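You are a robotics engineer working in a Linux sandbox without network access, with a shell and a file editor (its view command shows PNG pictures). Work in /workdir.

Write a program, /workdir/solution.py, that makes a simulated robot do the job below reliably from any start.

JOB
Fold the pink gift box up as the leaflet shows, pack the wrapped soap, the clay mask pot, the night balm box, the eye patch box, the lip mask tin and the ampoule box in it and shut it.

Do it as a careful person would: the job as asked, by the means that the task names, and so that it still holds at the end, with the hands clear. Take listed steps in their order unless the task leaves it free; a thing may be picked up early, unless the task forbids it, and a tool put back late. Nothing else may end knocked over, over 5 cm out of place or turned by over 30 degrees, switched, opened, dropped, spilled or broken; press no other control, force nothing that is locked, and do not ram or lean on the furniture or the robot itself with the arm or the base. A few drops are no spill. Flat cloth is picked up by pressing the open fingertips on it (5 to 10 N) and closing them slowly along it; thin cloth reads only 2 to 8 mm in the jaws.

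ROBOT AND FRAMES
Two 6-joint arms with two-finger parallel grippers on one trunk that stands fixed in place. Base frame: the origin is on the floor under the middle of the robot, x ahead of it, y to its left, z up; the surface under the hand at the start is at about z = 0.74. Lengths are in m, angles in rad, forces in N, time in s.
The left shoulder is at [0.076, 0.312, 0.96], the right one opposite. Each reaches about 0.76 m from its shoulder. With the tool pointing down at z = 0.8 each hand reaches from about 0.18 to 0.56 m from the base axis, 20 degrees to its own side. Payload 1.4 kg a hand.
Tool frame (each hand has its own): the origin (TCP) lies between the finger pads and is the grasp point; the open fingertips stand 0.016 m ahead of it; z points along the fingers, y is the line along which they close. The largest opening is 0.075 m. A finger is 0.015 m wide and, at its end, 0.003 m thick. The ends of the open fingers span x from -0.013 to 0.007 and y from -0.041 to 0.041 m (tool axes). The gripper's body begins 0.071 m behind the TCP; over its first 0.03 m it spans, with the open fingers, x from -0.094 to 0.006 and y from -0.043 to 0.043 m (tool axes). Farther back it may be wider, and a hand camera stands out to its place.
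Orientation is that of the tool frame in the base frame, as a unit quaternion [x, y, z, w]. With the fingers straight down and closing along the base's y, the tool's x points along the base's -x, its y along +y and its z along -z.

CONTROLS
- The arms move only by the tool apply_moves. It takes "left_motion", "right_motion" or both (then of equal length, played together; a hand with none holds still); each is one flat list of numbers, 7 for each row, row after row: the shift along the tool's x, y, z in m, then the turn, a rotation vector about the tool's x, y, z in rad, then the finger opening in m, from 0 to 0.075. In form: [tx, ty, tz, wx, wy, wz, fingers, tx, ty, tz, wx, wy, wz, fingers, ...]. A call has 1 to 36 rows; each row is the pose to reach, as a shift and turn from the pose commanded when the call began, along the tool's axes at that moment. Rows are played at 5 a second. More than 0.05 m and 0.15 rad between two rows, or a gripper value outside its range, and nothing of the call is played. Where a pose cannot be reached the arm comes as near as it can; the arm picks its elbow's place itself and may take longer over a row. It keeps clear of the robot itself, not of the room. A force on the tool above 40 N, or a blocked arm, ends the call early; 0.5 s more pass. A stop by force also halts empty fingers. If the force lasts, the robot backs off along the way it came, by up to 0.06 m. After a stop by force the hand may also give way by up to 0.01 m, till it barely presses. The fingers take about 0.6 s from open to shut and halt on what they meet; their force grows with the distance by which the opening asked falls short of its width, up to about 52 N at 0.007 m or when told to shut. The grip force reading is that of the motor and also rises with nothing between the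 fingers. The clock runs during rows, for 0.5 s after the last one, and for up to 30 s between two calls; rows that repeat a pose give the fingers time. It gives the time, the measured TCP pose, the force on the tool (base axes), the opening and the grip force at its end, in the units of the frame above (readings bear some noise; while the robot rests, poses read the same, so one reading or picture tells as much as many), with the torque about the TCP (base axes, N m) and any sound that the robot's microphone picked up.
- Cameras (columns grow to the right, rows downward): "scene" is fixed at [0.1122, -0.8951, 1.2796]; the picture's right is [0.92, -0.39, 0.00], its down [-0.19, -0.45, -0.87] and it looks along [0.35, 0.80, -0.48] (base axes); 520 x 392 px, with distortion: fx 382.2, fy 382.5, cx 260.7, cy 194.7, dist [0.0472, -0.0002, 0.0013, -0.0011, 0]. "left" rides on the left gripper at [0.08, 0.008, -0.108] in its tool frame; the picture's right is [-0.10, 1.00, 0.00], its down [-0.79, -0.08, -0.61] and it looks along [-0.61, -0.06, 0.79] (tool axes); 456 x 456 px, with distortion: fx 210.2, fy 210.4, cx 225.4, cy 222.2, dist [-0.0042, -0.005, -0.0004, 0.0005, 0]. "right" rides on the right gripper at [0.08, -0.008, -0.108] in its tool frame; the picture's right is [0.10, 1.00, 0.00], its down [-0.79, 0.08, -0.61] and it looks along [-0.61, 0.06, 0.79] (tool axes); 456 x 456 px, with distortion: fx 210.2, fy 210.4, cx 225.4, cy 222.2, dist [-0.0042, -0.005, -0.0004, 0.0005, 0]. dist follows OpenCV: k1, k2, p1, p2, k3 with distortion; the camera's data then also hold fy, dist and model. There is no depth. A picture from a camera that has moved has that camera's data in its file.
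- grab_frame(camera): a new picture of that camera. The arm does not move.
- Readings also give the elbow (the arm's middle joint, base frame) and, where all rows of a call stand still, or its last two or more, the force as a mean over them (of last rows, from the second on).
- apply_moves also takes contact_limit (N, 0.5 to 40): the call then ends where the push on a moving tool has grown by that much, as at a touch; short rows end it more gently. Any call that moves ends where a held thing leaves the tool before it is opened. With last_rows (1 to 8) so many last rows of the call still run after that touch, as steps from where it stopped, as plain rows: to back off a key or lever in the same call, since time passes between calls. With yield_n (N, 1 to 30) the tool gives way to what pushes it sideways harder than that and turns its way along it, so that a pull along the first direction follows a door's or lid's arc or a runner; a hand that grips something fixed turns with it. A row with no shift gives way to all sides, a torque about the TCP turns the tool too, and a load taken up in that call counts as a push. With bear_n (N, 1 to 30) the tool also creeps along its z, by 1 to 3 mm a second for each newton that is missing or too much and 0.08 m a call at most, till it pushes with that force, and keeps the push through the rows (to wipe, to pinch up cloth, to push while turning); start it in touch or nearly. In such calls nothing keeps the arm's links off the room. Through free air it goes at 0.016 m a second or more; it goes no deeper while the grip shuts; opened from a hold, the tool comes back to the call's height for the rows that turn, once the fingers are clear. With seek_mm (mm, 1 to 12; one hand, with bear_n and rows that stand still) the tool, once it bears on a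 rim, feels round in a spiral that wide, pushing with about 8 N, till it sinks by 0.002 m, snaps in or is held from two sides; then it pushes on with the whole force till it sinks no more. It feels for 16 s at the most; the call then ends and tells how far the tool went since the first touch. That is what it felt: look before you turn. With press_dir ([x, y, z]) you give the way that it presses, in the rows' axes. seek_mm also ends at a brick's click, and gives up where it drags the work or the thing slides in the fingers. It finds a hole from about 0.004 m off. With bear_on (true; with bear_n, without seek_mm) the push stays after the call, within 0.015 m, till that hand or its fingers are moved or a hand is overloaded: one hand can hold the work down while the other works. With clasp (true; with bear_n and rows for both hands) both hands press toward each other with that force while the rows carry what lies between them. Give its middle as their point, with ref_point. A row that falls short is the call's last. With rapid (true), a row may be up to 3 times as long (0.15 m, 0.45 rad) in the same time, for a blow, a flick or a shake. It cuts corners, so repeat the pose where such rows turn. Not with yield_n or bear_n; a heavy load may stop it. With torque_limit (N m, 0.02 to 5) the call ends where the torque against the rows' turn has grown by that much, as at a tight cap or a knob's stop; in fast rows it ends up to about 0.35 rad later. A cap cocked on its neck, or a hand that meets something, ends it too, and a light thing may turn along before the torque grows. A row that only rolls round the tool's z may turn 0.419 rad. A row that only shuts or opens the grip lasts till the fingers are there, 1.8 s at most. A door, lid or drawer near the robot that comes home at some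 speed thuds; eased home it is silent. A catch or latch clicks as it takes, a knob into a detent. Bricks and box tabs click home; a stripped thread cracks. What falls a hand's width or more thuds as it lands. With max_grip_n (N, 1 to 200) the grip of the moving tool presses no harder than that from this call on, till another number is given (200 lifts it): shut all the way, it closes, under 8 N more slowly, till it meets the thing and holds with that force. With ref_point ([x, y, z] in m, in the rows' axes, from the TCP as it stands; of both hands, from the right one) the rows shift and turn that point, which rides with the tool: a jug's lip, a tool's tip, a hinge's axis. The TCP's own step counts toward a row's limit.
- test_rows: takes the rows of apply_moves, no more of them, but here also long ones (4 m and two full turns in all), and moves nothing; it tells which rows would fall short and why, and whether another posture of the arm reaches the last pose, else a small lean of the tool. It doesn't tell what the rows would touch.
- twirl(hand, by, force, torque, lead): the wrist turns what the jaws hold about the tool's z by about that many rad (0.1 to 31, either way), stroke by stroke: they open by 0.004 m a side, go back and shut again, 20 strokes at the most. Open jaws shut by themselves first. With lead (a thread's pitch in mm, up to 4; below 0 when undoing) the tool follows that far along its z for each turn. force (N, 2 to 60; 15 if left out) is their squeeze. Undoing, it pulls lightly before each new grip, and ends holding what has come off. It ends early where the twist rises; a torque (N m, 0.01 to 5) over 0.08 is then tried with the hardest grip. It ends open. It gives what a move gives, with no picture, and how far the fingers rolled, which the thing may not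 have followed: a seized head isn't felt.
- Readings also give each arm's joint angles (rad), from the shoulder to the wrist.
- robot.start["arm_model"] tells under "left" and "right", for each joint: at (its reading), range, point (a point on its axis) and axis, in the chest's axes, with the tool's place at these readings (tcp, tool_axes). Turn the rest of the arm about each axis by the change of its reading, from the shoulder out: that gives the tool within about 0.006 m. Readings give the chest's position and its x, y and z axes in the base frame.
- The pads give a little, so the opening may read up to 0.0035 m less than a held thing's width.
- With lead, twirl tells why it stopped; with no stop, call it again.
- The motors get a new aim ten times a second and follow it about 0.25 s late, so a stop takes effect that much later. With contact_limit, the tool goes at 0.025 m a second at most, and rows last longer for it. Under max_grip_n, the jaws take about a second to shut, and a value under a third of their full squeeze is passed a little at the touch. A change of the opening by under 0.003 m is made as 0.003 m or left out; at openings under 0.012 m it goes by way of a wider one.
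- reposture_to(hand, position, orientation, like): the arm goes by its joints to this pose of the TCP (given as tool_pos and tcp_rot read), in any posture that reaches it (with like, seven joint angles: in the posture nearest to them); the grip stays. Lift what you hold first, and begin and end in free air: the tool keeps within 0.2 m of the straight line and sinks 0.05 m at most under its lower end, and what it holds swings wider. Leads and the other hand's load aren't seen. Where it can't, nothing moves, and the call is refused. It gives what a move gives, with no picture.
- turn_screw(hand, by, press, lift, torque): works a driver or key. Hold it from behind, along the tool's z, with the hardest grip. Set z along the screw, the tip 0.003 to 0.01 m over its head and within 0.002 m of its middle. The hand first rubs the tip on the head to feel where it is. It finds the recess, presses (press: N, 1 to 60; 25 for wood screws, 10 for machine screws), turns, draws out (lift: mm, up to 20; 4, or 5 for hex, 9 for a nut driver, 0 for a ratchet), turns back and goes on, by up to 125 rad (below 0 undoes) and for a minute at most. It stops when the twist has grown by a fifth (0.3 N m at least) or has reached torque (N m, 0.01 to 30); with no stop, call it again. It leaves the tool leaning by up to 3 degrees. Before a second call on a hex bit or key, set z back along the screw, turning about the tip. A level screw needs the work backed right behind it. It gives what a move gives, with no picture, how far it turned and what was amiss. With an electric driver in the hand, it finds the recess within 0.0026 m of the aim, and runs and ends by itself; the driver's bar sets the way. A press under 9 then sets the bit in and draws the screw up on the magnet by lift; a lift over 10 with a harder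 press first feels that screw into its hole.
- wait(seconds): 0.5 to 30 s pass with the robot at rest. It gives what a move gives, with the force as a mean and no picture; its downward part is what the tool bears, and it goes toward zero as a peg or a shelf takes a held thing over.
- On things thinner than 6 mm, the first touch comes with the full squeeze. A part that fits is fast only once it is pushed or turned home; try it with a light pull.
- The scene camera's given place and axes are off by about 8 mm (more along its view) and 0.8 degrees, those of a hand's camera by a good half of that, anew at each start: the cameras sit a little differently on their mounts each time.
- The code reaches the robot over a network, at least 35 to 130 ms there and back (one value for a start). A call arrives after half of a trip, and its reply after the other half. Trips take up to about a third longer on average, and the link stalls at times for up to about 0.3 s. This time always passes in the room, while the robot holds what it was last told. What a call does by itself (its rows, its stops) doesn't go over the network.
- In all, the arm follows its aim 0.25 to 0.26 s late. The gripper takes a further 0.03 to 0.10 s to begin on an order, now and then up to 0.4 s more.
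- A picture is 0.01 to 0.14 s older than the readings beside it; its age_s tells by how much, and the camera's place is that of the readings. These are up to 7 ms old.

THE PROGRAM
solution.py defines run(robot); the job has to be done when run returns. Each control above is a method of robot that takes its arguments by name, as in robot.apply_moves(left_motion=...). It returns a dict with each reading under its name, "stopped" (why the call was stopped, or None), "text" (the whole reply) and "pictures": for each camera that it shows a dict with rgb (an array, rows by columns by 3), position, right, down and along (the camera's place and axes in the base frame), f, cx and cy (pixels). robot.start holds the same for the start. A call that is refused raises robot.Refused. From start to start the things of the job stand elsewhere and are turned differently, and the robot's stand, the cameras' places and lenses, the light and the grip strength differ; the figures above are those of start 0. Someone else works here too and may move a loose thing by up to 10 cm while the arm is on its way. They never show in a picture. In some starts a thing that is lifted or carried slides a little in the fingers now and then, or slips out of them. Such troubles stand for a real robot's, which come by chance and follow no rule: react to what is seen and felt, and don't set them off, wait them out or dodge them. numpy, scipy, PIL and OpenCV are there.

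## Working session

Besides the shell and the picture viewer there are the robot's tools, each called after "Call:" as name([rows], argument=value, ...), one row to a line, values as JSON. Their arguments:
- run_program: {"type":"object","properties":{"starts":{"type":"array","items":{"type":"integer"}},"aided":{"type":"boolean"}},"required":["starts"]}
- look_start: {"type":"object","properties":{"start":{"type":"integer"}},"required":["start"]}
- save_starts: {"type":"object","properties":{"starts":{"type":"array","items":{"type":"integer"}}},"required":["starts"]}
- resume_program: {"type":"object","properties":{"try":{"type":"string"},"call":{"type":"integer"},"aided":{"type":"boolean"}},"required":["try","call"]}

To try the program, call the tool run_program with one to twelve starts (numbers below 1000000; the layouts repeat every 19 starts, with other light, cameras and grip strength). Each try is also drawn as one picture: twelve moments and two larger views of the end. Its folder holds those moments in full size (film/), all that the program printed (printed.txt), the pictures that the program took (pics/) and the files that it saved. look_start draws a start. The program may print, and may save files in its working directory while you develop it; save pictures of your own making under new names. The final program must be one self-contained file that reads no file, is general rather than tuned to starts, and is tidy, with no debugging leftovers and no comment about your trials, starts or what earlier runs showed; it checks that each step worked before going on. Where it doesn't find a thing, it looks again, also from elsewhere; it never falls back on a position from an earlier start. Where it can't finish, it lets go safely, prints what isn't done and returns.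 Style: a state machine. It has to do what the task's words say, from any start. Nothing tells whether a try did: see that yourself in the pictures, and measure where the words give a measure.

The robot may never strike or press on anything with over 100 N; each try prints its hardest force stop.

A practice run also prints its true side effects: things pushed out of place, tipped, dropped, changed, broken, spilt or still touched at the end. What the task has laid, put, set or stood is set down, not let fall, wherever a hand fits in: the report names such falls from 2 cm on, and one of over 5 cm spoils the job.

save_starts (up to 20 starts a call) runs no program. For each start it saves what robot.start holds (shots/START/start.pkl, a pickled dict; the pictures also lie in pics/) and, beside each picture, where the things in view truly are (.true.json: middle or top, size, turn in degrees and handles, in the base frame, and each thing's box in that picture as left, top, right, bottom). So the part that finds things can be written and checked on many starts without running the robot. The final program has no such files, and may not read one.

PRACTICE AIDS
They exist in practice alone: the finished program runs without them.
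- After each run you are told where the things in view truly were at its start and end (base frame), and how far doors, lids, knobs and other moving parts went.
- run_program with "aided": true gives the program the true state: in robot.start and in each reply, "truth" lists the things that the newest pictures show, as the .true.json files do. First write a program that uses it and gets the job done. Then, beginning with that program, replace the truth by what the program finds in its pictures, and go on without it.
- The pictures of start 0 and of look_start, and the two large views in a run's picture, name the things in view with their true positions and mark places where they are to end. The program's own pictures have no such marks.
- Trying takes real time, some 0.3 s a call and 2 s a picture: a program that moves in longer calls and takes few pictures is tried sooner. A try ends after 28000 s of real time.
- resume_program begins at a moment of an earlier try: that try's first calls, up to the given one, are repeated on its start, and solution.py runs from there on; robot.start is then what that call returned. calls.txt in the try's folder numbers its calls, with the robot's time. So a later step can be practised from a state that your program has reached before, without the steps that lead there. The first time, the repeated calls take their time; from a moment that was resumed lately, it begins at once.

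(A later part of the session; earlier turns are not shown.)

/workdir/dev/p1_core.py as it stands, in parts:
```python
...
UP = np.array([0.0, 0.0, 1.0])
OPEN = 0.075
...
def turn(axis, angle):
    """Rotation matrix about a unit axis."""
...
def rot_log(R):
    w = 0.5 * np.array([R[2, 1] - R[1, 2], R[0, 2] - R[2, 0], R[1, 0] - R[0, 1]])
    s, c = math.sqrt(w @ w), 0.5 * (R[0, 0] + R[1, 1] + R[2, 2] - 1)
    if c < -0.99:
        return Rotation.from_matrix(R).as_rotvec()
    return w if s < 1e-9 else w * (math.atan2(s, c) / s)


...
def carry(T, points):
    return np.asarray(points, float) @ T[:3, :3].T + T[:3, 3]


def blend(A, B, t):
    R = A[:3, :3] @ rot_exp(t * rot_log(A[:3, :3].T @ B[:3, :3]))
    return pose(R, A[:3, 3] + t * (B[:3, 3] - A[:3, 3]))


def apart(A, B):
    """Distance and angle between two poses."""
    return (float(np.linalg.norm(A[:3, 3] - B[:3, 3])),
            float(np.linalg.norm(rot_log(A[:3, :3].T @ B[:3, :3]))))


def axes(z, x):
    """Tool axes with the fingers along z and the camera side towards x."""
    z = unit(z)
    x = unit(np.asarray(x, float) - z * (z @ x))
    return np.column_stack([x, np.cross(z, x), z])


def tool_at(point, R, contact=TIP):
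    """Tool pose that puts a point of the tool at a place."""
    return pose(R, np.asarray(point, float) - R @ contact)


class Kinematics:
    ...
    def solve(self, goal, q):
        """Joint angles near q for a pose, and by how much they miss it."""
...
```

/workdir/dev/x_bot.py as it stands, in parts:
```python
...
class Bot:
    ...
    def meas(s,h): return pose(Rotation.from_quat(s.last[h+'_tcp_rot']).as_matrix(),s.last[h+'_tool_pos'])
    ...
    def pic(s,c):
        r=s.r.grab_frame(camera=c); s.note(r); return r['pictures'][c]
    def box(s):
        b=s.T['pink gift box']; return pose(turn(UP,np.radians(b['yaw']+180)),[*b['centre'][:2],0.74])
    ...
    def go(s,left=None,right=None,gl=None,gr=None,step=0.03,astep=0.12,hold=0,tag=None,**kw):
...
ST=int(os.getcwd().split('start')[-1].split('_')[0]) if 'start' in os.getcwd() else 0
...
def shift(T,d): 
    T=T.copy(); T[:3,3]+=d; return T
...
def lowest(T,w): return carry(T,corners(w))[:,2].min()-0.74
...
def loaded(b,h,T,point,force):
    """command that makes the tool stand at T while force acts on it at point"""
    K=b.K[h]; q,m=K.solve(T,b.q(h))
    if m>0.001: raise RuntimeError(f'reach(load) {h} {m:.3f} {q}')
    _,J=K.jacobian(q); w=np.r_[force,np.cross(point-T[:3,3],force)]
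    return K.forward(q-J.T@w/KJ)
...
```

```bash
cd /workdir; cat dev/p1_core.py; cat dev/x_bot.py; cat dev/x.sh; cat dev/last.sh
```

```text
import math

import cv2
import numpy as np
from scipy.spatial.transform import Rotation

HANDS = ("left", "right")
UP = np.array([0.0, 0.0, 1.0])
OPEN = 0.075
TIP = np.array([0.0, 0.0, 0.016])       # end of the shut fingers, tool frame


# ---------------------------------------------------------------- geometry

def unit(v):
    v = np.asarray(v, float)
    return v / np.linalg.norm(v)


def turn(axis, angle):
    """Rotation matrix about a unit axis."""
    x, y, z = axis
    c, s = math.cos(angle), math.sin(angle)
    k = 1 - c
    return np.array([[c + x * x * k, x * y * k - z * s, x * z * k + y * s],
                     [y * x * k + z * s, c + y * y * k, y * z * k - x * s],
                     [z * x * k - y * s, z * y * k + x * s, c + z * z * k]])


def rot_exp(w):
    angle = math.sqrt(w[0] ** 2 + w[1] ** 2 + w[2] ** 2)
    return np.eye(3) if angle < 1e-12 else turn(np.asarray(w) / angle, angle)


def rot_log(R):
    w = 0.5 * np.array([R[2, 1] - R[1, 2], R[0, 2] - R[2, 0], R[1, 0] - R[0, 1]])
    s, c = math.sqrt(w @ w), 0.5 * (R[0, 0] + R[1, 1] + R[2, 2] - 1)
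    if c < -0.99:
        return Rotation.from_matrix(R).as_rotvec()
    return w if s < 1e-9 else w * (math.atan2(s, c) / s)


def pose(R=None, p=(0.0, 0.0, 0.0)):
    T = np.eye(4)
    if R is not None:
        T[:3, :3] = R
    T[:3, 3] = p
    return T


def inverse(T):
    return pose(T[:3, :3].T, -T[:3, :3].T @ T[:3, 3])


def carry(T, points):
    return np.asarray(points, float) @ T[:3, :3].T + T[:3, 3]


def blend(A, B, t):
    R = A[:3, :3] @ rot_exp(t * rot_log(A[:3, :3].T @ B[:3, :3]))
    return pose(R, A[:3, 3] + t * (B[:3, 3] - A[:3, 3]))


def apart(A, B):
    """Distance and angle between two poses."""
    return (float(np.linalg.norm(A[:3, 3] - B[:3, 3])),
            float(np.linalg.norm(rot_log(A[:3, :3].T @ B[:3, :3]))))


def axes(z, x):
    """Tool axes with the fingers along z and the camera side towards x."""
    z = unit(z)
    x = unit(np.asarray(x, float) - z * (z @ x))
    return np.column_stack([x, np.cross(z, x), z])


def tool_at(point, R, contact=TIP):
    """Tool pose that puts a point of the tool at a place."""
    return pose(R, np.asarray(point, float) - R @ contact)


class Kinematics:
    """Forward and inverse kinematics of one arm, from the robot's own arm model."""
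    JOINTS = [0, 1, 3, 4, 5, 6]

    def __init__(self, start, hand):
        model = start["arm_model"][hand]
        chest = np.array(start["chest position"])
        self.q0 = np.array(model["at"])[self.JOINTS]
        self.range = np.array(model["range"])[self.JOINTS]
        self.point = np.array(model["point"])[self.JOINTS] + chest
        self.axis = np.array([unit(model["axis"][j]) for j in self.JOINTS])
        R = Rotation.from_matrix(np.array(model["tool_axes"]).T).as_matrix()
        self.home = pose(R, np.array(model["tcp"]) + chest)

    def chain(self, q):
        """Tool pose, and the axis and a point of each joint."""
        R, t = np.eye(3), np.zeros(3)
        axis, point = np.empty((6, 3)), np.empty((6, 3))
        for j in range(6):
            axis[j], point[j] = R @ self.axis[j], R @ self.point[j] + t
            R = R @ turn(self.axis[j], q[j] - self.q0[j])
            t = point[j] - R @ self.point[j]
        return pose(R, t) @ self.home, axis, point

    def forward(self, q):
        return self.chain(q)[0]

    def jacobian(self, q):
        T, axis, point = self.chain(q)
        return T, np.vstack([np.cross(axis, T[:3, 3] - point).T, axis.T])

    def solve(self, goal, q):
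        """Joint angles near q for a pose, and by how much they miss it."""
        q = np.array(q, float)
        for _ in range(40):
            T, J = self.jacobian(q)
            miss = np.r_[goal[:3, 3] - T[:3, 3], 0.2 * rot_log(goal[:3, :3] @ T[:3, :3].T)]
            if np.abs(miss).max() < 2e-5:
                break
            J[3:] *= 0.2
            step = np.linalg.solve(J.T @ J + 2e-5 * np.eye(6), J.T @ miss)
            q = np.clip(q + step / max(1.0, np.abs(step).max() / 0.4),
                        self.range[:, 0], self.range[:, 1])
        return q, float(np.linalg.norm(miss))

import pickle, json, os
np.set_printoptions(linewidth=200,suppress=True,precision=4)
LOG=open('log.txt','w') if 'runs' in os.getcwd() else None
def say(*a): print(*a,file=LOG,flush=True)
class Bot:
    def __init__(s,robot,resume=None):
        s.r=robot; s.last=robot.start; s.log={}
        if resume:
            s.log={k:v for k,v in pickle.load(open(f'/workdir/runs/{resume[0]}/log.pkl','rb')).items() if k<=resume[1]}
            e=s.log[resume[1]]; s.n=resume[1]; s.cmd=dict(e['cmd']); s.g=dict(e['g']); s.K=s.log[0]['K']; s.last=e['last']; s.T=dict(e['T']); s.mem=dict(e['mem'])
            s.K={h:Kinematics(s.log[0]['start'],h) for h in HANDS}
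        else:
            s.n=0; s.K={h:Kinematics(robot.start,h) for h in HANDS}; s.cmd={h:s.K[h].home.copy() for h in HANDS}; s.g={h:OPEN for h in HANDS}; s.T={}; s.mem={}
            s.note(robot.start,False); s.log[0]['K']=None; s.log[0]['start']={k:v for k,v in robot.start.items() if k!='pictures'}
    def note(s,r,inc=True):
        s.n+=inc
        if 'left_tool_pos' in r: s.last={k:v for k,v in r.items() if k!='pictures'}
        for t in r.get('truth') or []: s.T[t['name'].replace('pink gift box ','')]=t
        s.log[s.n]=dict(cmd=dict(s.cmd),g=dict(s.g),last=s.last,T=dict(s.T),mem=dict(s.mem),truth=r.get('truth'),pics={c:{k:v for k,v in p.items()} for c,p in r.get('pictures',{}).items()})
    def save(s): pickle.dump(s.log,open('log.pkl','wb'))
    def meas(s,h): return pose(Rotation.from_quat(s.last[h+'_tcp_rot']).as_matrix(),s.last[h+'_tool_pos'])
    def q(s,h): return np.array(s.last[h+'_joint angles'])[Kinematics.JOINTS]
    def pic(s,c):
        r=s.r.grab_frame(camera=c); s.note(r); return r['pictures'][c]
    def box(s):
        b=s.T['pink gift box']; return pose(turn(UP,np.radians(b['yaw']+180)),[*b['centre'][:2],0.74])
    def angles(s,fresh=True):
        tr=s.log[s.n]['truth'] or []
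        o=' '.join(f"{t['name'][14:]}={t['now']:.1f};" for t in tr if 'now' in t and (abs(t['now'])>0.15))
        b=[t for t in tr if t['name']=='pink gift box']
        return (f"box {b[0]['centre']} {b[0]['yaw']} {b[0]['tilt'] or ''} " if b else '')+o
    def go(s,left=None,right=None,gl=None,gr=None,step=0.03,astep=0.12,hold=0,tag=None,**kw):
        P={h:([p] if isinstance(p,np.ndarray) else list(p)) for h,p in (('left',left),('right',right)) if p is not None}
        for h,g in (('left',gl),('right',gr)):
            if g is not None:
                s.g[h]=g; P.setdefault(h,[s.cmd[h]])
        m=max(len(p) for p in P.values())
        for h in P: P[h]=[s.cmd[h]]+P[h]+[P[h][-1]]*(m-len(P[h]))
        rows={h:[] for h in P}
        for i in range(m):
            n=max(1,*[int(np.ceil(max(np.array(apart(P[h][i],P[h][i+1]))/[step,astep]))) for h in P])
            for h in P: rows[h]+=[blend(P[h][i],P[h][i+1],k/n) for k in range(1,n+1)]
        for h in P:
            rows[h]+=[rows[h][-1]]*hold
            q=s.q(h); worst=0; 
            for T in rows[h]:
                q,e=s.K[h].solve(T,q); worst=max(worst,e)
            if worst>0.001 or q[2]<0.45: raise RuntimeError(f'reach {h} {worst:.3f} {q}')
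        N=len(next(iter(rows.values())))
        for a in range(0,N,36):
            args={}; I0={h:inverse(s.cmd[h]) for h in P}
            for h in P:
                I=inverse(s.cmd[h]); L=[]
                for T in rows[h][a:a+36]:
                    D=I@T; L+=[*D[:3,3],*rot_log(D[:3,:3]),s.g[h]]
                args[h+'_motion']=[float(x) for x in L]; s.cmd[h]=rows[h][a:a+36][-1]
            r=s.r.apply_moves(**args,**kw); s.note(r)
            if r['stopped']:
                for h in P:
                    M=s.meas(h)
                    if "row's line" in r['stopped']:
                        pts=[blend(A,Bq,t) for A,Bq in zip([inverse(I0[h])]+rows[h][a:a+35],rows[h][a:a+36]) for t in np.linspace(0,1,11)]
                        s.cmd[h]=min(pts,key=lambda T:np.linalg.norm(T[:3,3]-M[:3,3]))
                    else: s.cmd[h]=M
                s.log[s.n]['cmd']=dict(s.cmd)
                break
        o=f"#{s.n} {tag} "
        for h in P:
            M=s.meas(h); o+=f"{h[0]}: tip {(carry(M,TIP)*1000).round(1)} err {((carry(M,TIP)-carry(s.cmd[h],TIP))*1000).round(1)} F {s.last[h+'_force']} w {s.last[h+'_gripper_width']*1000:.1f} "
        extra=[str(v)[:60] for k,v in r.items() if k=='stopped' and v or 'sound' in k or 'hear' in k]
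        if tag is not None or (extra and 'contact_limit' not in kw): say(o,*extra,s.angles())
        return r
def lean(heading,tilt,roll=0):
    """fingers tilted from straight down towards heading (deg); roll about the fingers"""
    h=np.radians(heading); t=np.radians(tilt); d=np.array([np.cos(h),np.sin(h),0])
    return axes(d*np.sin(t)-UP*np.cos(t),-d*np.cos(t)-UP*np.sin(t))@turn(UP,np.radians(roll))
def run(robot):
    b=Bot(robot,globals().get('RESUME'))
    try: main(b)
    except RuntimeError as e: say('ERR',e,b.n)
    finally: b.save()

ST=int(os.getcwd().split('start')[-1].split('_')[0]) if 'start' in os.getcwd() else 0
def touch(b,h,depth=0.02,limit=5):
    T=b.cmd[h].copy(); T[2,3]-=depth
    b.go(**{h:T},step=0.002,contact_limit=limit)
    return b.meas(h)
def shift(T,d): 
    T=T.copy(); T[:3,3]+=d; return T
def down(b,h): return [float(x) for x in b.cmd[h][:3,:3].T@-UP]
def roll_of(b,h,a):
    """deg by which the closing axis is tipped about axis a"""
    y=b.meas(h)[:3,1]; o=np.cross(UP,a); y=y*np.sign(y@o)
    return np.degrees(np.arcsin(y[2]))
def about(T,p,a,deg):
    R=turn(a,np.radians(deg)); return pose(R,p-R@p)@T
def corners(w): return np.array([[x,s*(w/2+t),0.016] for x in(-0.004,0.007) for s in(1,-1) for t in(0,0.003)])
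def lowest(T,w): return carry(T,corners(w))[:,2].min()-0.74
def above(T,w,z):
    return shift(T,UP*max(0,z-lowest(T,w)))

KJ=np.array([180,330,160,20,10,10.])
def loaded(b,h,T,point,force):
    """command that makes the tool stand at T while force acts on it at point"""
    K=b.K[h]; q,m=K.solve(T,b.q(h))
    if m>0.001: raise RuntimeError(f'reach(load) {h} {m:.3f} {q}')
    _,J=K.jacobian(q); w=np.r_[force,np.cross(point-T[:3,3],force)]
    return K.forward(q-J.T@w/KJ)
def claw(b,h,H,o,cam,p,t0,phi,ang,close=None,N=22,f=7,L=0.052,dz=-0.0008,pitch=0,log=True):
    a=np.cross(o,UP); R0=axes(-UP,cam); sg=np.sign(R0[:,1]@o); R0=R0@turn([0,1,0],np.radians(pitch)); pin=H-(p+0.003)*o+UP*dz
    cx=0.007 if pitch<-2 else -0.004 if pitch>2 else 0.0015
    def at(r,w): return tool_at(pin,turn(a,np.radians(r))@R0,np.array([cx,-sg*(w/2+0.003),0.016]))
    def s(t): 
        if log: say(f"  {t} ang {ang():.1f} w {b.last[h+'_gripper_width']*1000:.1f} g {b.last[h+'_grip_force']} F {b.last[h+'_force']} roll {roll_of(b,h,-a):.1f} box {b.T['pink gift box']['centre'][:2]}")
    flat=t0<4; r0=-2 if flat else 1.0; w=0.0745
    gap=0.0745-p-L*np.cos(np.radians(t0)); pin=pin+o*0.0
    T=at(r0,w); b.go(**{h:shift(T,UP*(0.02+L*np.sin(np.radians(min(t0,90))))),'g'+h[0]:w})
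    b.go(**{h:shift(T,UP*0.008)},hold=1)
    where=lambda r: pin+o*0.037*np.clip((0-r)/2,0,1) if flat else pin
    b.go(**{h:loaded(b,h,T,where(r0),UP*N)},step=0.004,astep=0.03,hold=1); s('down')
    w=0.0745-max(gap,0)
    b.go(**{h:loaded(b,h,at(r0,w),where(r0),UP*N),'g'+h[0]:0.0},step=0.002,hold=5,max_grip_n=f); s('sq')
    r=r0
    for top in list(range(12,phi,11))+[phi]:
        w=b.last[h+'_gripper_width']
        b.go(**{h:[loaded(b,h,at(x,w),where(x),UP*N) for x in np.linspace(r,top,int((top-r)/2)+1)[1:]]}); s(top); r=top
        if b.last[h+'_gripper_width']<w-0.012: break
    for w in close or []:
        w0=b.last[h+'_gripper_width']
        if w>w0-0.003: continue
        b.go(**{h:loaded(b,h,at(r,w),pin,UP*N),'g'+h[0]:w},step=0.004,hold=1,max_grip_n=10); s(f'close {w}')
    w=b.last[h+'_gripper_width']; b.go(**{h:shift(at(r,w),UP*0.004)},hold=0)
    b.go(**{h:shift(at(r,0.0745),UP*0.006),'g'+h[0]:0.0745},hold=1,max_grip_n=200)
    b.go(**{h:[shift(at(r,0.0745),UP*0.05),shift(at(0,0.0745),UP*0.07)]}); s('free')
#!/bin/bash
# usage: x.sh < experiment
cd /workdir; cat dev/p1_core.py dev/x_bot.py - > solution.py; python3 -m py_compile solution.py
#!/bin/bash
# print outputs of the last run
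cd /workdir; n=$(ls runs | tail -1 | cut -c1-3)
for d in runs/${n}_*; do echo == $d; cut -c1-${1:-230} $d/log.txt | sed 's/ tilt 0 / /' | tail -n ${2:-200}; done
```

View /workdir/start0/pics/000_scene.png

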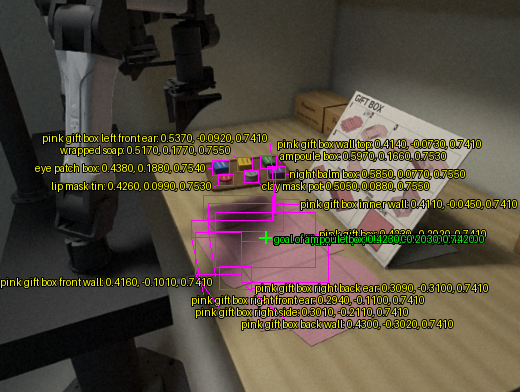

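```bash
cd /workdir; ls v runs runs/016_start0 runs/016_start0/film; python3 -c "
import json
d=json.load(open('shots/0/pics/000_scene.true.json')) if __import__('os').path.exists('shots/0/pics/000_scene.true.json') else None
print(d)
"; ls shots/0 shots/0/*
```

```text
runs:
002_start0
003_start0
003_start5
004_start0
005_start0
006_start0
007_start0
007_start18
007_start19
007_start37
007_start38
008_start0
008_start19
009_start0
009_start15
009_start19
009_start38
010_start0
010_start19
010_start38
011_start0
011_start19
011_start38
012_start0
012_start19
013_start0
013_start19
014_start0
014_start19
015_start0
016_start0
017_start0
017_start19
018_start0
018_start19

runs/016_start0:
calls.txt
film
film.png
log.pkl
log.txt
pics
printed.txt
solution.py

runs/016_start0/film:
00_59s.png
01_66s.png
02_77s.png
03_82s.png
04_87s.png
05_93s.png
06_105s.png
07_111s.png
08_119s.png
09_127s.png
10_154s.png
11_154s.png

v:
a.png
all0.png
all1.png
b.png
r10.png
r12.png
r21.png
r8.png
{'time_s': 0.0, 'things': [{'name': 'pink gift box', 'centre': [0.423, -0.202, 0.741], 'size': [0.192, 0.149, 0.002], 'yaw': -176.0, 'tilt': 0, 'foot_top_z': [0.74, 0.742], 'box': [215, 212, 315, 267]}, {'name': 'wrapped soap', 'centre': [0.517, 0.177, 0.755], 'size': [0.06, 0.042, 0.022], 'yaw': -103.0, 'tilt': 0, 'foot_top_z': [0.744, 0.766], 'box': [237, 157, 252, 171]}, {'name': 'pink gift box inside', 'top': [0.423, -0.203, 0.742], 'size': [0.166, 0.116], 'yaw': -176.0}, {'name': 'clay mask pot', 'centre': [0.505, 0.088, 0.755], 'size': [0.046, 0.046, 0.022], 'yaw': -86.0, 'tilt': 0, 'foot_top_z': [0.744, 0.766], 'box': [244, 170, 258, 182]}, {'name': 'night balm box', 'centre': [0.585, 0.077, 0.755], 'size': [0.046, 0.046, 0.022], 'yaw': -104.0, 'tilt': 0, 'foot_top_z': [0.744, 0.766], 'box':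 [267, 166, 285, 179]}, {'name': 'eye patch box', 'centre': [0.438, 0.188, 0.754], 'size': [0.056, 0.044, 0.02], 'yaw': -94.0, 'tilt': 0, 'foot_top_z': [0.744, 0.764], 'box': [212, 160, 229, 175]}, {'name': 'lip mask tin', 'centre': [0.426, 0.099, 0.753], 'size': [0.042, 0.042, 0.018], 'yaw': -107.0, 'tilt': 0, 'foot_top_z': [0.744, 0.762], 'box': [218, 174, 233, 185]}, {'name': 'ampoule box', 'centre': [0.597, 0.166, 0.753], 'size': [0.06, 0.034, 0.018], 'yaw': -95.0, 'tilt': 0, 'foot_top_z': [0.744, 0.762], 'box': [260, 155, 276, 168]}, {'name': 'pink gift box right front ear', 'centre': [0.294, -0.11, 0.741], 'handles': [[0.297, -0.087, 0.741]], 'moves': 'turns', 'axis': [1.0, 0.07, 0.0], 'pivot': [0.295, -0.139, 0.741], 'now': -0.0, 'shut_open': [90.0, 0.0], 'box': [191, 220, 215, 237]}, {'name': 'pink gift box inner wall', 'centre': [0.411, -0.045, 0.741], 'handles': [[0.41, -0.028, 0.741]], 'moves': 'turns', 'axis': [1.0, 0.07, 0.0], 'pivot': [0.413, -0.071, 0.741], 'now': -0.0, 'shut_open': [90.0, 0.0], 'box': [203, 195, 272, 220]}, {'name': 'pink gift box wall top', 'centre': [0.414, -0.073, 0.741], 'moves': 'turns', 'axis': [1.0, 0.07, 0.0], 'pivot': [0.414, -0.076, 0.741], 'now': -0.0, 'shut_open': [90.0, 0.0], 'box': [208, 203, 273, 220]}, {'name': 'pink gift box front wall', 'centre': [0.416, -0.101, 0.741], 'moves': 'turns', 'axis': [1.0, 0.07, 0.0], 'pivot': [0.417, -0.128, 0.741], 'now': -0.0, 'shut_open': [90.0, 0.0], 'box': [208, 203, 283, 231]}, {'name': 'pink gift box right side', 'centre': [0.301, -0.211, 0.741], 'moves': 'turns', 'axis': [-0.07, 1.0, 0.0], 'pivot': [0.327, -0.209, 0.741], 'now': 0.0, 'shut_open': [90.0, 0.0], 'box': [195, 232, 241, 274]}, {'name': 'pink gift box right back ear', 'centre': [0.309, -0.31, 0.741], 'handles': [[0.314, -0.331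, 0.741]], 'moves': 'turns', 'axis': [-1.0, -0.07, 0.0], 'pivot': [0.306, -0.283, 0.741], 'now': 0.0, 'shut_open': [90.0, 0.0], 'box': [219, 266, 251, 289]}, {'name': 'pink gift box left front ear', 'centre': [0.537, -0.092, 0.741], 'handles': [[0.525, -0.07, 0.741]], 'moves': 'turns', 'axis': [1.0, 0.07, 0.0], 'pivot': [0.54, -0.121, 0.741], 'now': -0.0, 'shut_open': [90.0, 0.0], 'box': [274, 199, 299, 212]}, {'name': 'pink gift box back wall', 'centre': [0.43, -0.302, 0.741], 'moves': 'turns', 'axis': [-1.0, -0.07, 0.0], 'pivot': [0.428, -0.276, 0.741], 'now': -0.0, 'shut_open': [90.0, 0.0], 'box': [241, 241, 328, 282]}]}
shots/0/start.pkl

shots/0:
pics
start.pkl

shots/0/pics:
000_left.json
000_left.png
000_left.true.json
000_right.json
000_right.png
000_right.true.json
000_scene.json
000_scene.png
000_scene.true.json
```

View /workdir/runs/016_start0/film.png

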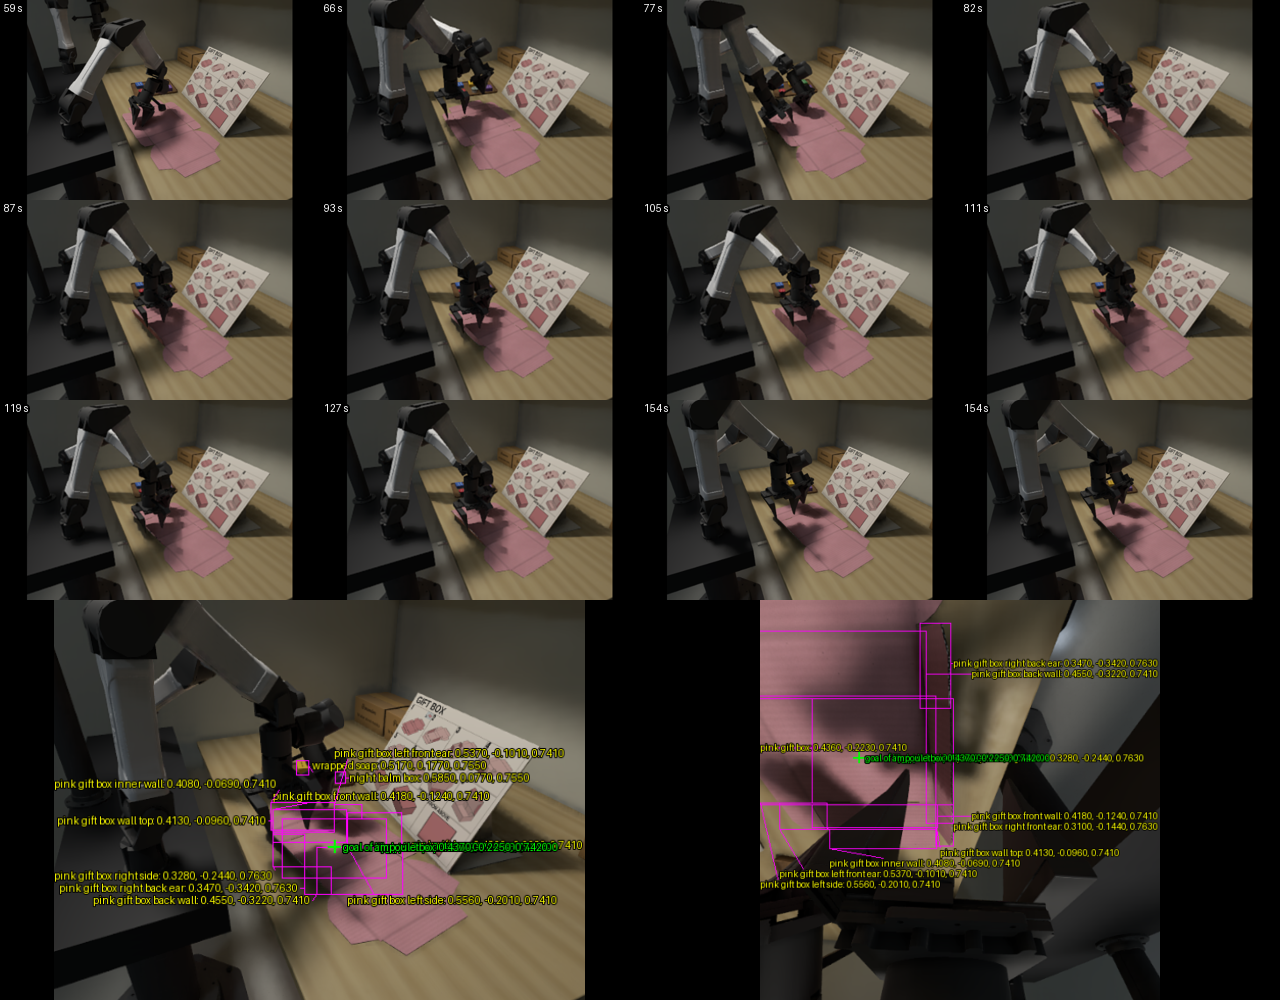

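```bash
cd /workdir; cat runs/016_start0/log.txt | cut -c1-260; sed -n '/^def main/,$p' runs/016_start0/solution.py; cat runs/016_start0/printed.txt | head -30
```

```text
#28 pin l: tip [ 463.  -144.4  737.6] err [ 4.4 -5.5 19.6] F [-7.9, 8.9, 23.2] w 0.0  box [0.42, -0.21, 0.741] -175.0  right side=11.0;
0.003262062620626227
touch ang 11.7 F [-3.7, -0.3, 1.5] tq -0.02 box [0.422, -0.213, 0.741] 0 L 20.6
20 ang 15.0 F [-1.7, 1.3, -3.9] tq -0.06 box [0.425, -0.215, 0.741] 0 L 19.0
30 ang 24.2 F [-1.1, 1.0, -4.1] tq -0.06 box [0.427, -0.217, 0.741] 0 L 18.2
45 ang 37.8 F [-1.7, 0.1, -5.6] tq -0.06 box [0.43, -0.219, 0.741] 0 L 16.0
60 ang 54.3 F [-5.4, -0.8, 0.7] tq -0.03 box [0.433, -0.221, 0.741] 0 L 15.9
70 ang 71.9 F [-4.2, -0.1, 0.0] tq -0.08 box [0.433, -0.221, 0.741] 0 L 15.6
75 ang 73.4 F [-5.5, -0.7, 0.3] tq -0.09 box [0.435, -0.222, 0.741] 0 L 14.1
at 60 ang 58.1 F [2.8, 1.3, -2.0] tq 0.05 box [0.435, -0.223, 0.741] 0 L 14.1
at 30 ang 36.9 F [1.1, -0.1, 1.7] tq 0.08 box [0.435, -0.223, 0.741] 0 L 13.6
90 ang 81.2 F [-6.1, -0.7, 0.9] tq 0.01 box [0.436, -0.223, 0.741] 0 L 13.3
at 60 ang 59.7 F [3.7, 0.1, -1.3] tq 0.1 box [0.436, -0.223, 0.741] 0 L 13.7
at 30 ang 39.8 F [0.7, 0.0, 0.9] tq 0.06 box [0.436, -0.223, 0.741] 0 L 14.0
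105 ang 85.7 F [-6.7, -1.1, 1.2] tq 0.11 box [0.436, -0.223, 0.741] 0 L 14.5
at 60 ang 61.9 F [2.9, 1.3, -0.8] tq 0.09 box [0.437, -0.223, 0.741] 0 L 14.2
at 30 ang 44.3 F [1.4, -0.5, 0.1] tq 0.12 box [0.437, -0.223, 0.741] 0 L 13.7
120 ang 98.9 F [-8.4, -1.9, 4.5] tq -0.28 box [0.437, -0.224, 0.741] 0 L 13.2
at 60 ang 64.8 F [3.0, 0.9, -1.7] tq 0.04 box [0.437, -0.224, 0.741] 0 L 13.1
at 30 ang 45.6 F [1.1, 0.0, 0.6] tq 0.08 box [0.437, -0.224, 0.741] 0 L 14.6
135 ang 100.3 F [-12.1, -3.2, 5.5] tq -0.53 box [0.437, -0.224, 0.741] 0 L 12.2
at 60 ang 64.3 F [3.5, -0.3, -1.5] tq 0.08 box [0.437, -0.224, 0.741] 0 L 14.3
at 30 ang 54.9 F [0.7, -0.2, 0.7] tq 0.02 box [0.437, -0.224, 0.741] 0 L 13.4
150 ang 104.1 F [-10.6, -4.0, 4.4] tq -0.24 box [0.437, -0.224, 0.741] 0 L 14.1
at 60 ang 62.8 F [3.2, 1.3, -2.5] tq 0.06 box [0.437, -0.224, 0.741] 0 L 13.6
at 30 ang 57.7 F [1.2, 0.5, 0.1] tq 0.03 box [0.437, -0.224, 0.741] 0 L 13.4
free ang 57.7 F [2.5, -0.4, -1.6] tq 0.03 box [0.437, -0.224, 0.741] 0 L 13.6
later ang 57.7 F [2.1, -0.1, -0.8] tq 0.05 box [0.437, -0.224, 0.741] 0 L 12.3
def main(b):
    B=b.box(); P=lambda u,v,z: carry(B,np.array([u,v,z])/1000)
    u,v=B[:3,0],B[:3,1]; h='right'; k=ST//19
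    R0=axes(-UP,-v); a=v; ang=lambda: b.T['right side']['now']
    def s(t): say(t,'ang',ang(),'F',b.last['right_force'],'tq',b.last['right_ft_torque'][1],'box',b.T['pink gift box']['centre'],b.T['pink gift box']['tilt'],'L',b.last['left_force'][2])
    RL=lean(-55,30,0); B=b.box()
    b.go(left=tool_at(P(50,60,100),RL),gl=0.0); b.go(left=tool_at(P(50,60,22),RL),hold=1); b.go(left=tool_at(P(50,60,-22),RL),step=0.005,tag='pin')
    B=b.box(); pad=np.array([0,0.037,0.016]); u,v=B[:3,0],B[:3,1]; R0=axes(-UP,-v); a=v
    def at(t,deep):
        R=turn(a,np.radians(min(-25+max(0,t-50)*0.6,15)))@R0
        return above(tool_at(P(-96-52*np.cos(np.radians(t)),-30,52*np.sin(np.radians(t))),R,pad-[0,0,deep]),0.074,0.004)
    t0=ang(); deep=0.008
    b.go(right=shift(at(t0,deep),-0.008*u+0.05*UP)); b.go(right=shift(at(t0,deep),-0.008*u),hold=1); say(lowest(b.meas(h),0.074))
    b.go(right=shift(at(t0,deep),0.006*u),step=0.004); s('touch')
    t=t0
    for top in (20,30,45,60):
        B=b.box()
        b.go(right=[shift(at(t,deep+0.003),0.007*u) for t in np.arange(t+3,top+1,3)]); s(top); t=top
    if ang()<40: return
    def tip(t,r=40): return tool_at(P(-96-r*np.cos(np.radians(t)),-30,r*np.sin(np.radians(t))),R0,pad)
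    b.go(right=tip(70,36)); s(70)
    for top in (75,90,105,120,135,150):
        B=b.box()
        b.go(right=[tip(t) for t in np.arange(75,top+1,7.5)],hold=1); s(top)
        b.go(right=[tip(t,40) for t in np.arange(top,59,-7.5)],hold=1); s('at 60')
        b.go(right=[tip(t,40) for t in np.arange(60,29,-7.5)],hold=1); s('at 30')
        b.go(right=[tip(t,40) for t in np.arange(30,76,7.5)]);
    b.go(right=shift(b.cmd[h],-0.06*u)); s('free')
    b.note(b.r.wait(seconds=20)); s('later')
    b.go(right=shift(b.cmd[h],0.06*UP),left=shift(b.cmd['left'],0.08*UP)); b.pic('scene'); b.pic('right')
```

```bash
cd /workdir; python3 - <<'EOF'
import re
s=open('dev/x_bot.py').read()
old=s[s.index("    def go(s,"):s.index("        N=len(next(iter(rows.values())))")]
new='''    def go(s,left=None,right=None,gl=None,gr=None,step=0.03,astep=0.12,hold=0,tag=None,**kw):
        P={h:([p] if isinstance(p,(np.ndarray,tuple)) else list(p)) for h,p in (('left',left),('right',right)) if p is not None}
        for h,g in (('left',gl),('right',gr)):
            if g is not None:
                s.g[h]=g; P.setdefault(h,[s.cmd[h]])
        m=max(len(p) for p in P.values()); G={}
        for h in P:
            P[h]=[s.cmd[h]]+P[h]+[P[h][-1]]*(m-len(P[h])); G[h]=[]
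            for i,p in enumerate(P[h]):
                if isinstance(p,tuple): P[h][i],s.g[h]=p
                G[h].append(s.g[h])
        rows={h:[] for h in P}; W={h:[] for h in P}
        for i in range(m):
            n=max(1,*[int(np.ceil(max(np.array(apart(P[h][i],P[h][i+1]))/[step,astep]))) for h in P])
            for h in P:
                rows[h]+=[blend(P[h][i],P[h][i+1],k/n) for k in range(1,n+1)]; W[h]+=list(np.linspace(G[h][i],G[h][i+1],n+1)[1:])
        for h in P:
            rows[h]+=[rows[h][-1]]*hold; W[h]+=[W[h][-1]]*hold
            q=s.q(h); worst=0; 
            for T in rows[h]:
                q,e=s.K[h].solve(T,q); worst=max(worst,e)
            if worst>0.001 or q[2]<0.45: raise RuntimeError(f'reach {h} {worst:.3f} {q}')
'''
s=s.replace(old,new)
s=s.replace("for T in rows[h][a:a+36]:\n                    D=I@T; L+=[*D[:3,3],*rot_log(D[:3,:3]),s.g[h]]","for T,g in zip(rows[h][a:a+36],W[h][a:a+36]):\n                    D=I@T; L+=[*D[:3,3],*rot_log(D[:3,:3]),min(max(g,0),OPEN)]")
s+='''
class Hinge:
    """a flat-lying crease: at (u,v) mm in the box frame, outward o"""
    def __init__(s,b,name,at,o,L,cam,alpha=0,h='right'):
        s.b,s.name,s.at,s.o0,s.L,s.cam,s.alpha,s.h=b,name,at,o,L/1000,cam,alpha,h; s.look()
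    def look(s):
        B=s.b.box(); s.H=carry(B,[s.at[0]/1000,s.at[1]/1000,0.001]); s.o=B[:3,:2]@np.array(s.o0,float); s.a=np.cross(s.o,UP); s.c=B[:3,:2]@np.array(s.cam,float)
    def ang(s): return sum(s.b.T[n]['now'] for n in s.name.split('+'))
    def e(s,t): return s.o*np.cos(np.radians(t))+UP*np.sin(np.radians(t))
    def R(s,t,alpha=None): return axes(-s.e(t),s.c)@turn([0,1,0],np.radians(s.alpha if alpha is None else alpha))
    def sg(s): return np.sign(s.R(90)[:,1]@s.o)
    def say(s,t):
        b,h=s.b,s.h; x=b.T['pink gift box']; M=b.meas(h)
        say(f"  #{b.n} {t}: ang {s.ang():.1f} w {b.last[h+'_gripper_width']*1000:.1f} g {b.last[h+'_grip_force']} F {b.last[h+'_force']} tool {np.degrees(np.arctan2(-M[2,2],-M[:3,2]@s.o)):.1f} low {lowest(M,b.last[h+'_gripper_width'])*1000:.1f} box {x['centre']} {x['yaw']} {x['tilt']}")
def mv(b,h,path,g=None,**kw): return b.go(**{h:path,'g'+h[0]:g},**kw)
def scoop(k,p=0.016,N=22,f=6,phi=26,rate=2,t0=0):
    b,h=k.b,k.h; k.look(); sg=k.sg(); pin=k.H-(p+0.003)*k.o-UP*0.0008; w=0.0745; r0=-2 if t0<3 else 0
    def at(r,w): return tool_at(pin,k.R(90+r,0),np.array([0.0015,-sg*(w/2+0.003),0.016]))
    where=lambda r: pin+k.o*0.037*np.clip((0-r)/2,0,1)
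    T=at(r0,w); mv(b,h,shift(T,UP*0.04),w,max_grip_n=200); mv(b,h,shift(T,UP*0.012),hold=1)
    mv(b,h,loaded(b,h,T,where(r0),UP*N),step=0.004,astep=0.03,hold=1); k.say('down')
    w=p+k.L*np.cos(np.radians(t0))
    mv(b,h,loaded(b,h,at(r0,w),where(r0),UP*N),0.0,step=0.002,hold=5,max_grip_n=f); k.say('sq')
    w=b.last[h+'_gripper_width']
    mv(b,h,[loaded(b,h,at(x,w),where(x),UP*N) for x in np.linspace(r0,phi,int((phi-r0)/rate)+1)[1:]],astep=0.149); k.say('rolled')
    w=b.last[h+'_gripper_width']; mv(b,h,shift(at(phi,w),UP*0.004))
    mv(b,h,[(shift(at(phi,0.0745),UP*0.012),0.0745),shift(at(phi,0.0745),UP*0.04)],max_grip_n=200); k.say('free')
def under(k,tt=50,dmax=0.026,f=20,press=0.002):
    """slide the outer finger under the edge, shut while rising; ends pinched with the panel at tt"""
    b,h=k.b,k.h; k.look(); sg=k.sg(); t0=k.ang(); R=k.R(tt); E=k.H+k.L*k.e(t0)-UP*0.001
    d=min(dmax,(E[2]-0.74-0.003*np.cos(np.radians(tt)))/np.sin(np.radians(tt)))
    w=d/np.tan(np.radians(90-tt+t0))+0.012
    pad=lambda w: np.array([0.0015,sg*w/2,0.016])
    tip=E-d*k.e(tt)-UP*(press if d<dmax else 0)
    T=tool_at(tip,R,pad(w)); back=0.008*k.o+d*k.o*0.3
    mv(b,h,shift(T,back+UP*0.05),w+0.01,max_grip_n=200); mv(b,h,shift(T,back+UP*0.008),w); mv(b,h,shift(T,back),step=0.004,hold=1); k.say(f'low d {d*1000:.1f}')
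    mv(b,h,shift(T,-0.005*k.o),step=0.004); k.say('in')
    w1=w-0.012; mv(b,h,(tool_at(tip-0.006*k.o,R,pad(w1)),w1),step=0.002); k.say('near')
    k.look(); mv(b,h,tool_at(tip-0.006*k.o,R,pad(max(w1-0.002,0.002))),0.0,max_grip_n=f,hold=2); k.say('sq')
    k.look(); r=k.L-max(d,0.004)/np.sin(np.radians(90-tt+t0))*0.9
    path=[tool_at(k.H+r*k.e(t),R) for t in np.linspace(t0,tt,9)[1:]]
    mv(b,h,path[:4]); k.say('half'); mv(b,h,path[4:]); k.say('up')
    return r
def swing(k,r,t0,tops,down=0.002):
    b,h=k.b,k.h
    for t1 in tops:
        mv(b,h,[tool_at(k.H+r*k.e(t)-UP*down,k.R(t)) for t in np.linspace(t0,t1,int(abs(t1-t0)/6)+2)[1:]]); k.say(t1); t0=t1
def release(k,w=0.03,lift=0.06):
    b,h=k.b,k.h; mv(b,h,b.cmd[h],w,max_grip_n=200); mv(b,h,shift(b.cmd[h],-lift*b.cmd[h][:3,2])); k.say('released')
'''
open('dev/x_bot.py','w').write(s)
EOF
dev/x.sh <<'EOF'
def main(b):
    v=ST//19
    k=Hinge(b,'right side',(-96,0),(-1,0),52,(0,-1))
    mv(b,'right',shift(b.cmd['right'],[0.05,-0.1,-0.05]))
    scoop(k,rate=[2,8][v],phi=[26,30][v])
    for i in range(2):
        r=under(k,tt=55)
        if k.ang()<40 or r>0.04:
            release(k); continue
        break
    swing(k,r,55,[70,90,105,120]); swing(k,r,120,[75]); release(k)
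    b.pic('scene')
EOF
```

```text
(no output)
```

Call:
run_program(starts=[0,19], aided=true)

```text
start 0: the program ran to its end; ended at 54 s after 36 calls; force stops 0; side effects: none; picture: runs/019_start0/film.png
truly, at the start (base frame, m): pink gift box middle [0.423, -0.202, 0.741], turned -176.0 degrees; wrapped soap middle [0.517, 0.177, 0.755], turned -103.0 degrees; pink gift box inside top [0.423, -0.203, 0.742], turned -176.0 degrees; clay mask pot middle [0.505, 0.088, 0.755], turned -86.0 degrees; night balm box middle [0.585, 0.077, 0.755], turned -104.0 degrees; eye patch box middle [0.438, 0.188, 0.754], turned -94.0 degrees; lip mask tin middle [0.426, 0.099, 0.753], turned -107.0 degrees; ampoule box middle [0.597, 0.166, 0.753], turned -95.0 degrees; pink gift box right front ear middle [0.294, -0.11, 0.741], turned to -0.0 degrees (shut 90.0, open 0.0); pink gift box inner wall middle [0.411, -0.045, 0.741], turned to -0.0 degrees (shut 90.0, open 0.0); pink gift box wall top middle [0.414, -0.073, 0.741], turned to -0.0 degrees (shut 90.0, open 0.0); pink gift box front wall middle [0.416, -0.101, 0.741], turned to -0.0 degrees (shut 90.0, open 0.0); pink gift box right side middle [0.301, -0.211, 0.741], turned to 0.0 degrees (shut 90.0, open 0.0); pink gift box right back ear middle [0.309, -0.31, 0.741], turned to 0.0 degrees (shut 90.0, open 0.0); pink gift box left front ear middle [0.537, -0.092, 0.741], turned to -0.0 degrees (shut 90.0, open 0.0); pink gift box back wall middle [0.43, -0.302, 0.741], turned to -0.0 degrees (shut 90.0, open 0.0)
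truly, at the end (base frame, m): pink gift box middle [0.421, -0.2, 0.741], turned -176.0 degrees; wrapped soap middle [0.517, 0.177, 0.755], turned -103.0 degrees; pink gift box inside top [0.421, -0.202, 0.742], turned -176.0 degrees; clay mask pot middle [0.505, 0.088, 0.755], turned -86.0 degrees; night balm box middle [0.585, 0.077, 0.755], turned -104.0 degrees; eye patch box middle [0.438, 0.188, 0.754], turned -94.0 degrees; lip mask tin middle [0.426, 0.099, 0.753], turned -107.0 degrees; ampoule box middle [0.597, 0.166, 0.753], turned -95.0 degrees; pink gift box right side middle [0.3, -0.21, 0.743], turned to 3.6 degrees (shut 90.0, open 0.0); pink gift box right back ear middle [0.308, -0.309, 0.743], turned to 0.0 degrees (shut 90.0, open 0.0); pink gift box right front ear middle [0.292, -0.108, 0.743], turned to 0.0 degrees (shut 90.0, open 0.0); pink gift box front wall middle [0.414, -0.1, 0.741], turned to 0.0 degrees (shut 90.0, open 0.0); pink gift box back wall middle [0.429, -0.301, 0.741], turned to -0.0 degrees (shut 90.0, open 0.0); pink gift box wall top middle [0.411, -0.072, 0.741], turned to 0.0 degrees (shut 90.0, open 0.0); pink gift box inner wall middle [0.409, -0.044, 0.741], turned to 0.0 degrees (shut 90.0, open 0.0); pink gift box right lid wing middle [0.324, -0.41, 0.741], turned to 0.0 degrees (shut 90.0, open 0.0)
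truly, parts that move: pink gift box right front ear turns from 90 (shut) to 0 (open) degrees: -0 at the start, -0 to -0 on the way, 0 at the end; pink gift box inner wall turns from 90 (shut) to 0 (open) degrees: -0 at the start, -0 to -0 on the way, 0 at the end; pink gift box wall top turns from 90 (shut) to 0 (open) degrees: -0 at the start, -0 to -0 on the way, 0 at the end; pink gift box front wall turns from 90 (shut) to 0 (open) degrees: -0 at the start, -0 to -0 on the way, 0 at the end; pink gift box right side turns from 90 (shut) to 0 (open) degrees: 0 at the start, 0 to 3.9 on the way, 3.6 at the end; pink gift box right back ear turns from 90 (shut) to 0 (open) degrees: 0 at the start, 0 to 0 on the way, 0 at the end; pink gift box left front ear turns from 90 (shut) to 0 (open) degrees: -0 at the start, -0 to -0 on the way, -0 at the end; pink gift box back wall turns from 90 (shut) to 0 (open) degrees: -0 at the start, -0 to -0 on the way, -0 at the end

start 19: the program ran to its end; ended at 54 s after 36 calls; force stops 6, the hardest at 66 N; side effects: none; picture: runs/019_start19/film.png
truly, at the start (base frame, m): pink gift box middle [0.423, -0.202, 0.741], turned -176.0 degrees; wrapped soap middle [0.517, 0.177, 0.755], turned -103.0 degrees; pink gift box inside top [0.423, -0.203, 0.742], turned -176.0 degrees; clay mask pot middle [0.505, 0.088, 0.755], turned -86.0 degrees; night balm box middle [0.585, 0.077, 0.755], turned -104.0 degrees; eye patch box middle [0.438, 0.188, 0.754], turned -94.0 degrees; lip mask tin middle [0.426, 0.099, 0.753], turned -107.0 degrees; ampoule box middle [0.597, 0.166, 0.753], turned -95.0 degrees; pink gift box right front ear middle [0.294, -0.11, 0.741], turned to -0.0 degrees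 (shut 90.0, open 0.0); pink gift box right side middle [0.301, -0.211, 0.741], turned to 0.0 degrees (shut 90.0, open 0.0); pink gift box wall top middle [0.414, -0.073, 0.741], turned to -0.0 degrees (shut 90.0, open 0.0); pink gift box front wall middle [0.416, -0.101, 0.741], turned to -0.0 degrees (shut 90.0, open 0.0); pink gift box inner wall middle [0.411, -0.045, 0.741], turned to -0.0 degrees (shut 90.0, open 0.0); pink gift box right back ear middle [0.309, -0.31, 0.741], turned to 0.0 degrees (shut 90.0, open 0.0); pink gift box back wall middle [0.43, -0.302, 0.741], turned to -0.0 degrees (shut 90.0, open 0.0); pink gift box left front ear middle [0.537, -0.092, 0.741], turned to -0.0 degrees (shut 90.0, open 0.0)
truly, at the end (base frame, m): pink gift box middle [0.477, -0.198, 0.741], turned -179.0 degrees; wrapped soap middle [0.517, 0.177, 0.755], turned -103.0 degrees; pink gift box inside top [0.477, -0.199, 0.742], turned -179.0 degrees; clay mask pot middle [0.505, 0.088, 0.755], turned -86.0 degrees; night balm box middle [0.585, 0.077, 0.755], turned -104.0 degrees; eye patch box middle [0.438, 0.188, 0.754], turned -94.0 degrees; lip mask tin middle [0.426, 0.099, 0.753], turned -107.0 degrees; ampoule box middle [0.597, 0.166, 0.753], turned -95.0 degrees; pink gift box right side middle [0.356, -0.199, 0.749], turned to 17.7 degrees (shut 90.0, open 0.0); pink gift box right back ear middle [0.357, -0.299, 0.749], turned to -0.4 degrees (shut 90.0, open 0.0); pink gift box right front ear middle [0.355, -0.098, 0.749], turned to -0.4 degrees (shut 90.0, open 0.0); pink gift box back wall middle [0.478, -0.299, 0.741], turned to 0.0 degrees (shut 90.0, open 0.0); pink gift box front wall middle [0.476, -0.098, 0.741], turned to -0.0 degrees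 (shut 90.0, open 0.0); pink gift box wall top middle [0.475, -0.069, 0.741], turned to 0.0 degrees (shut 90.0, open 0.0); pink gift box right lid wing middle [0.366, -0.401, 0.741], turned to 0.2 degrees (shut 90.0, open 0.0); pink gift box inner wall middle [0.475, -0.041, 0.741], turned to 0.0 degrees (shut 90.0, open 0.0)
truly, parts that move: pink gift box right front ear turns from 90 (shut) to 0 (open) degrees: -0 at the start, -0.4 to -0 on the way, -0.4 at the end; pink gift box right side turns from 90 (shut) to 0 (open) degrees: 0 at the start, 0 to 41.8 on the way, 17.7 at the end; pink gift box wall top turns from 90 (shut) to 0 (open) degrees: -0 at the start, -0 to -0 on the way, 0 at the end; pink gift box front wall turns from 90 (shut) to 0 (open) degrees: -0 at the start, -0 to 0.1 on the way, -0 at the end; pink gift box inner wall turns from 90 (shut) to 0 (open) degrees: -0 at the start, -0 to -0 on the way, 0 at the end; pink gift box right back ear turns from 90 (shut) to 0 (open) degrees: 0 at the start, -0.4 to 0 on the way, -0.4 at the end; pink gift box back wall turns from 90 (shut) to 0 (open) degrees: -0 at the start, -0.2 to -0 on the way, 0 at the end; pink gift box left front ear turns from 90 (shut) to 0 (open) degrees: -0 at the start, -0 to -0 on the way, -0 at the end
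```

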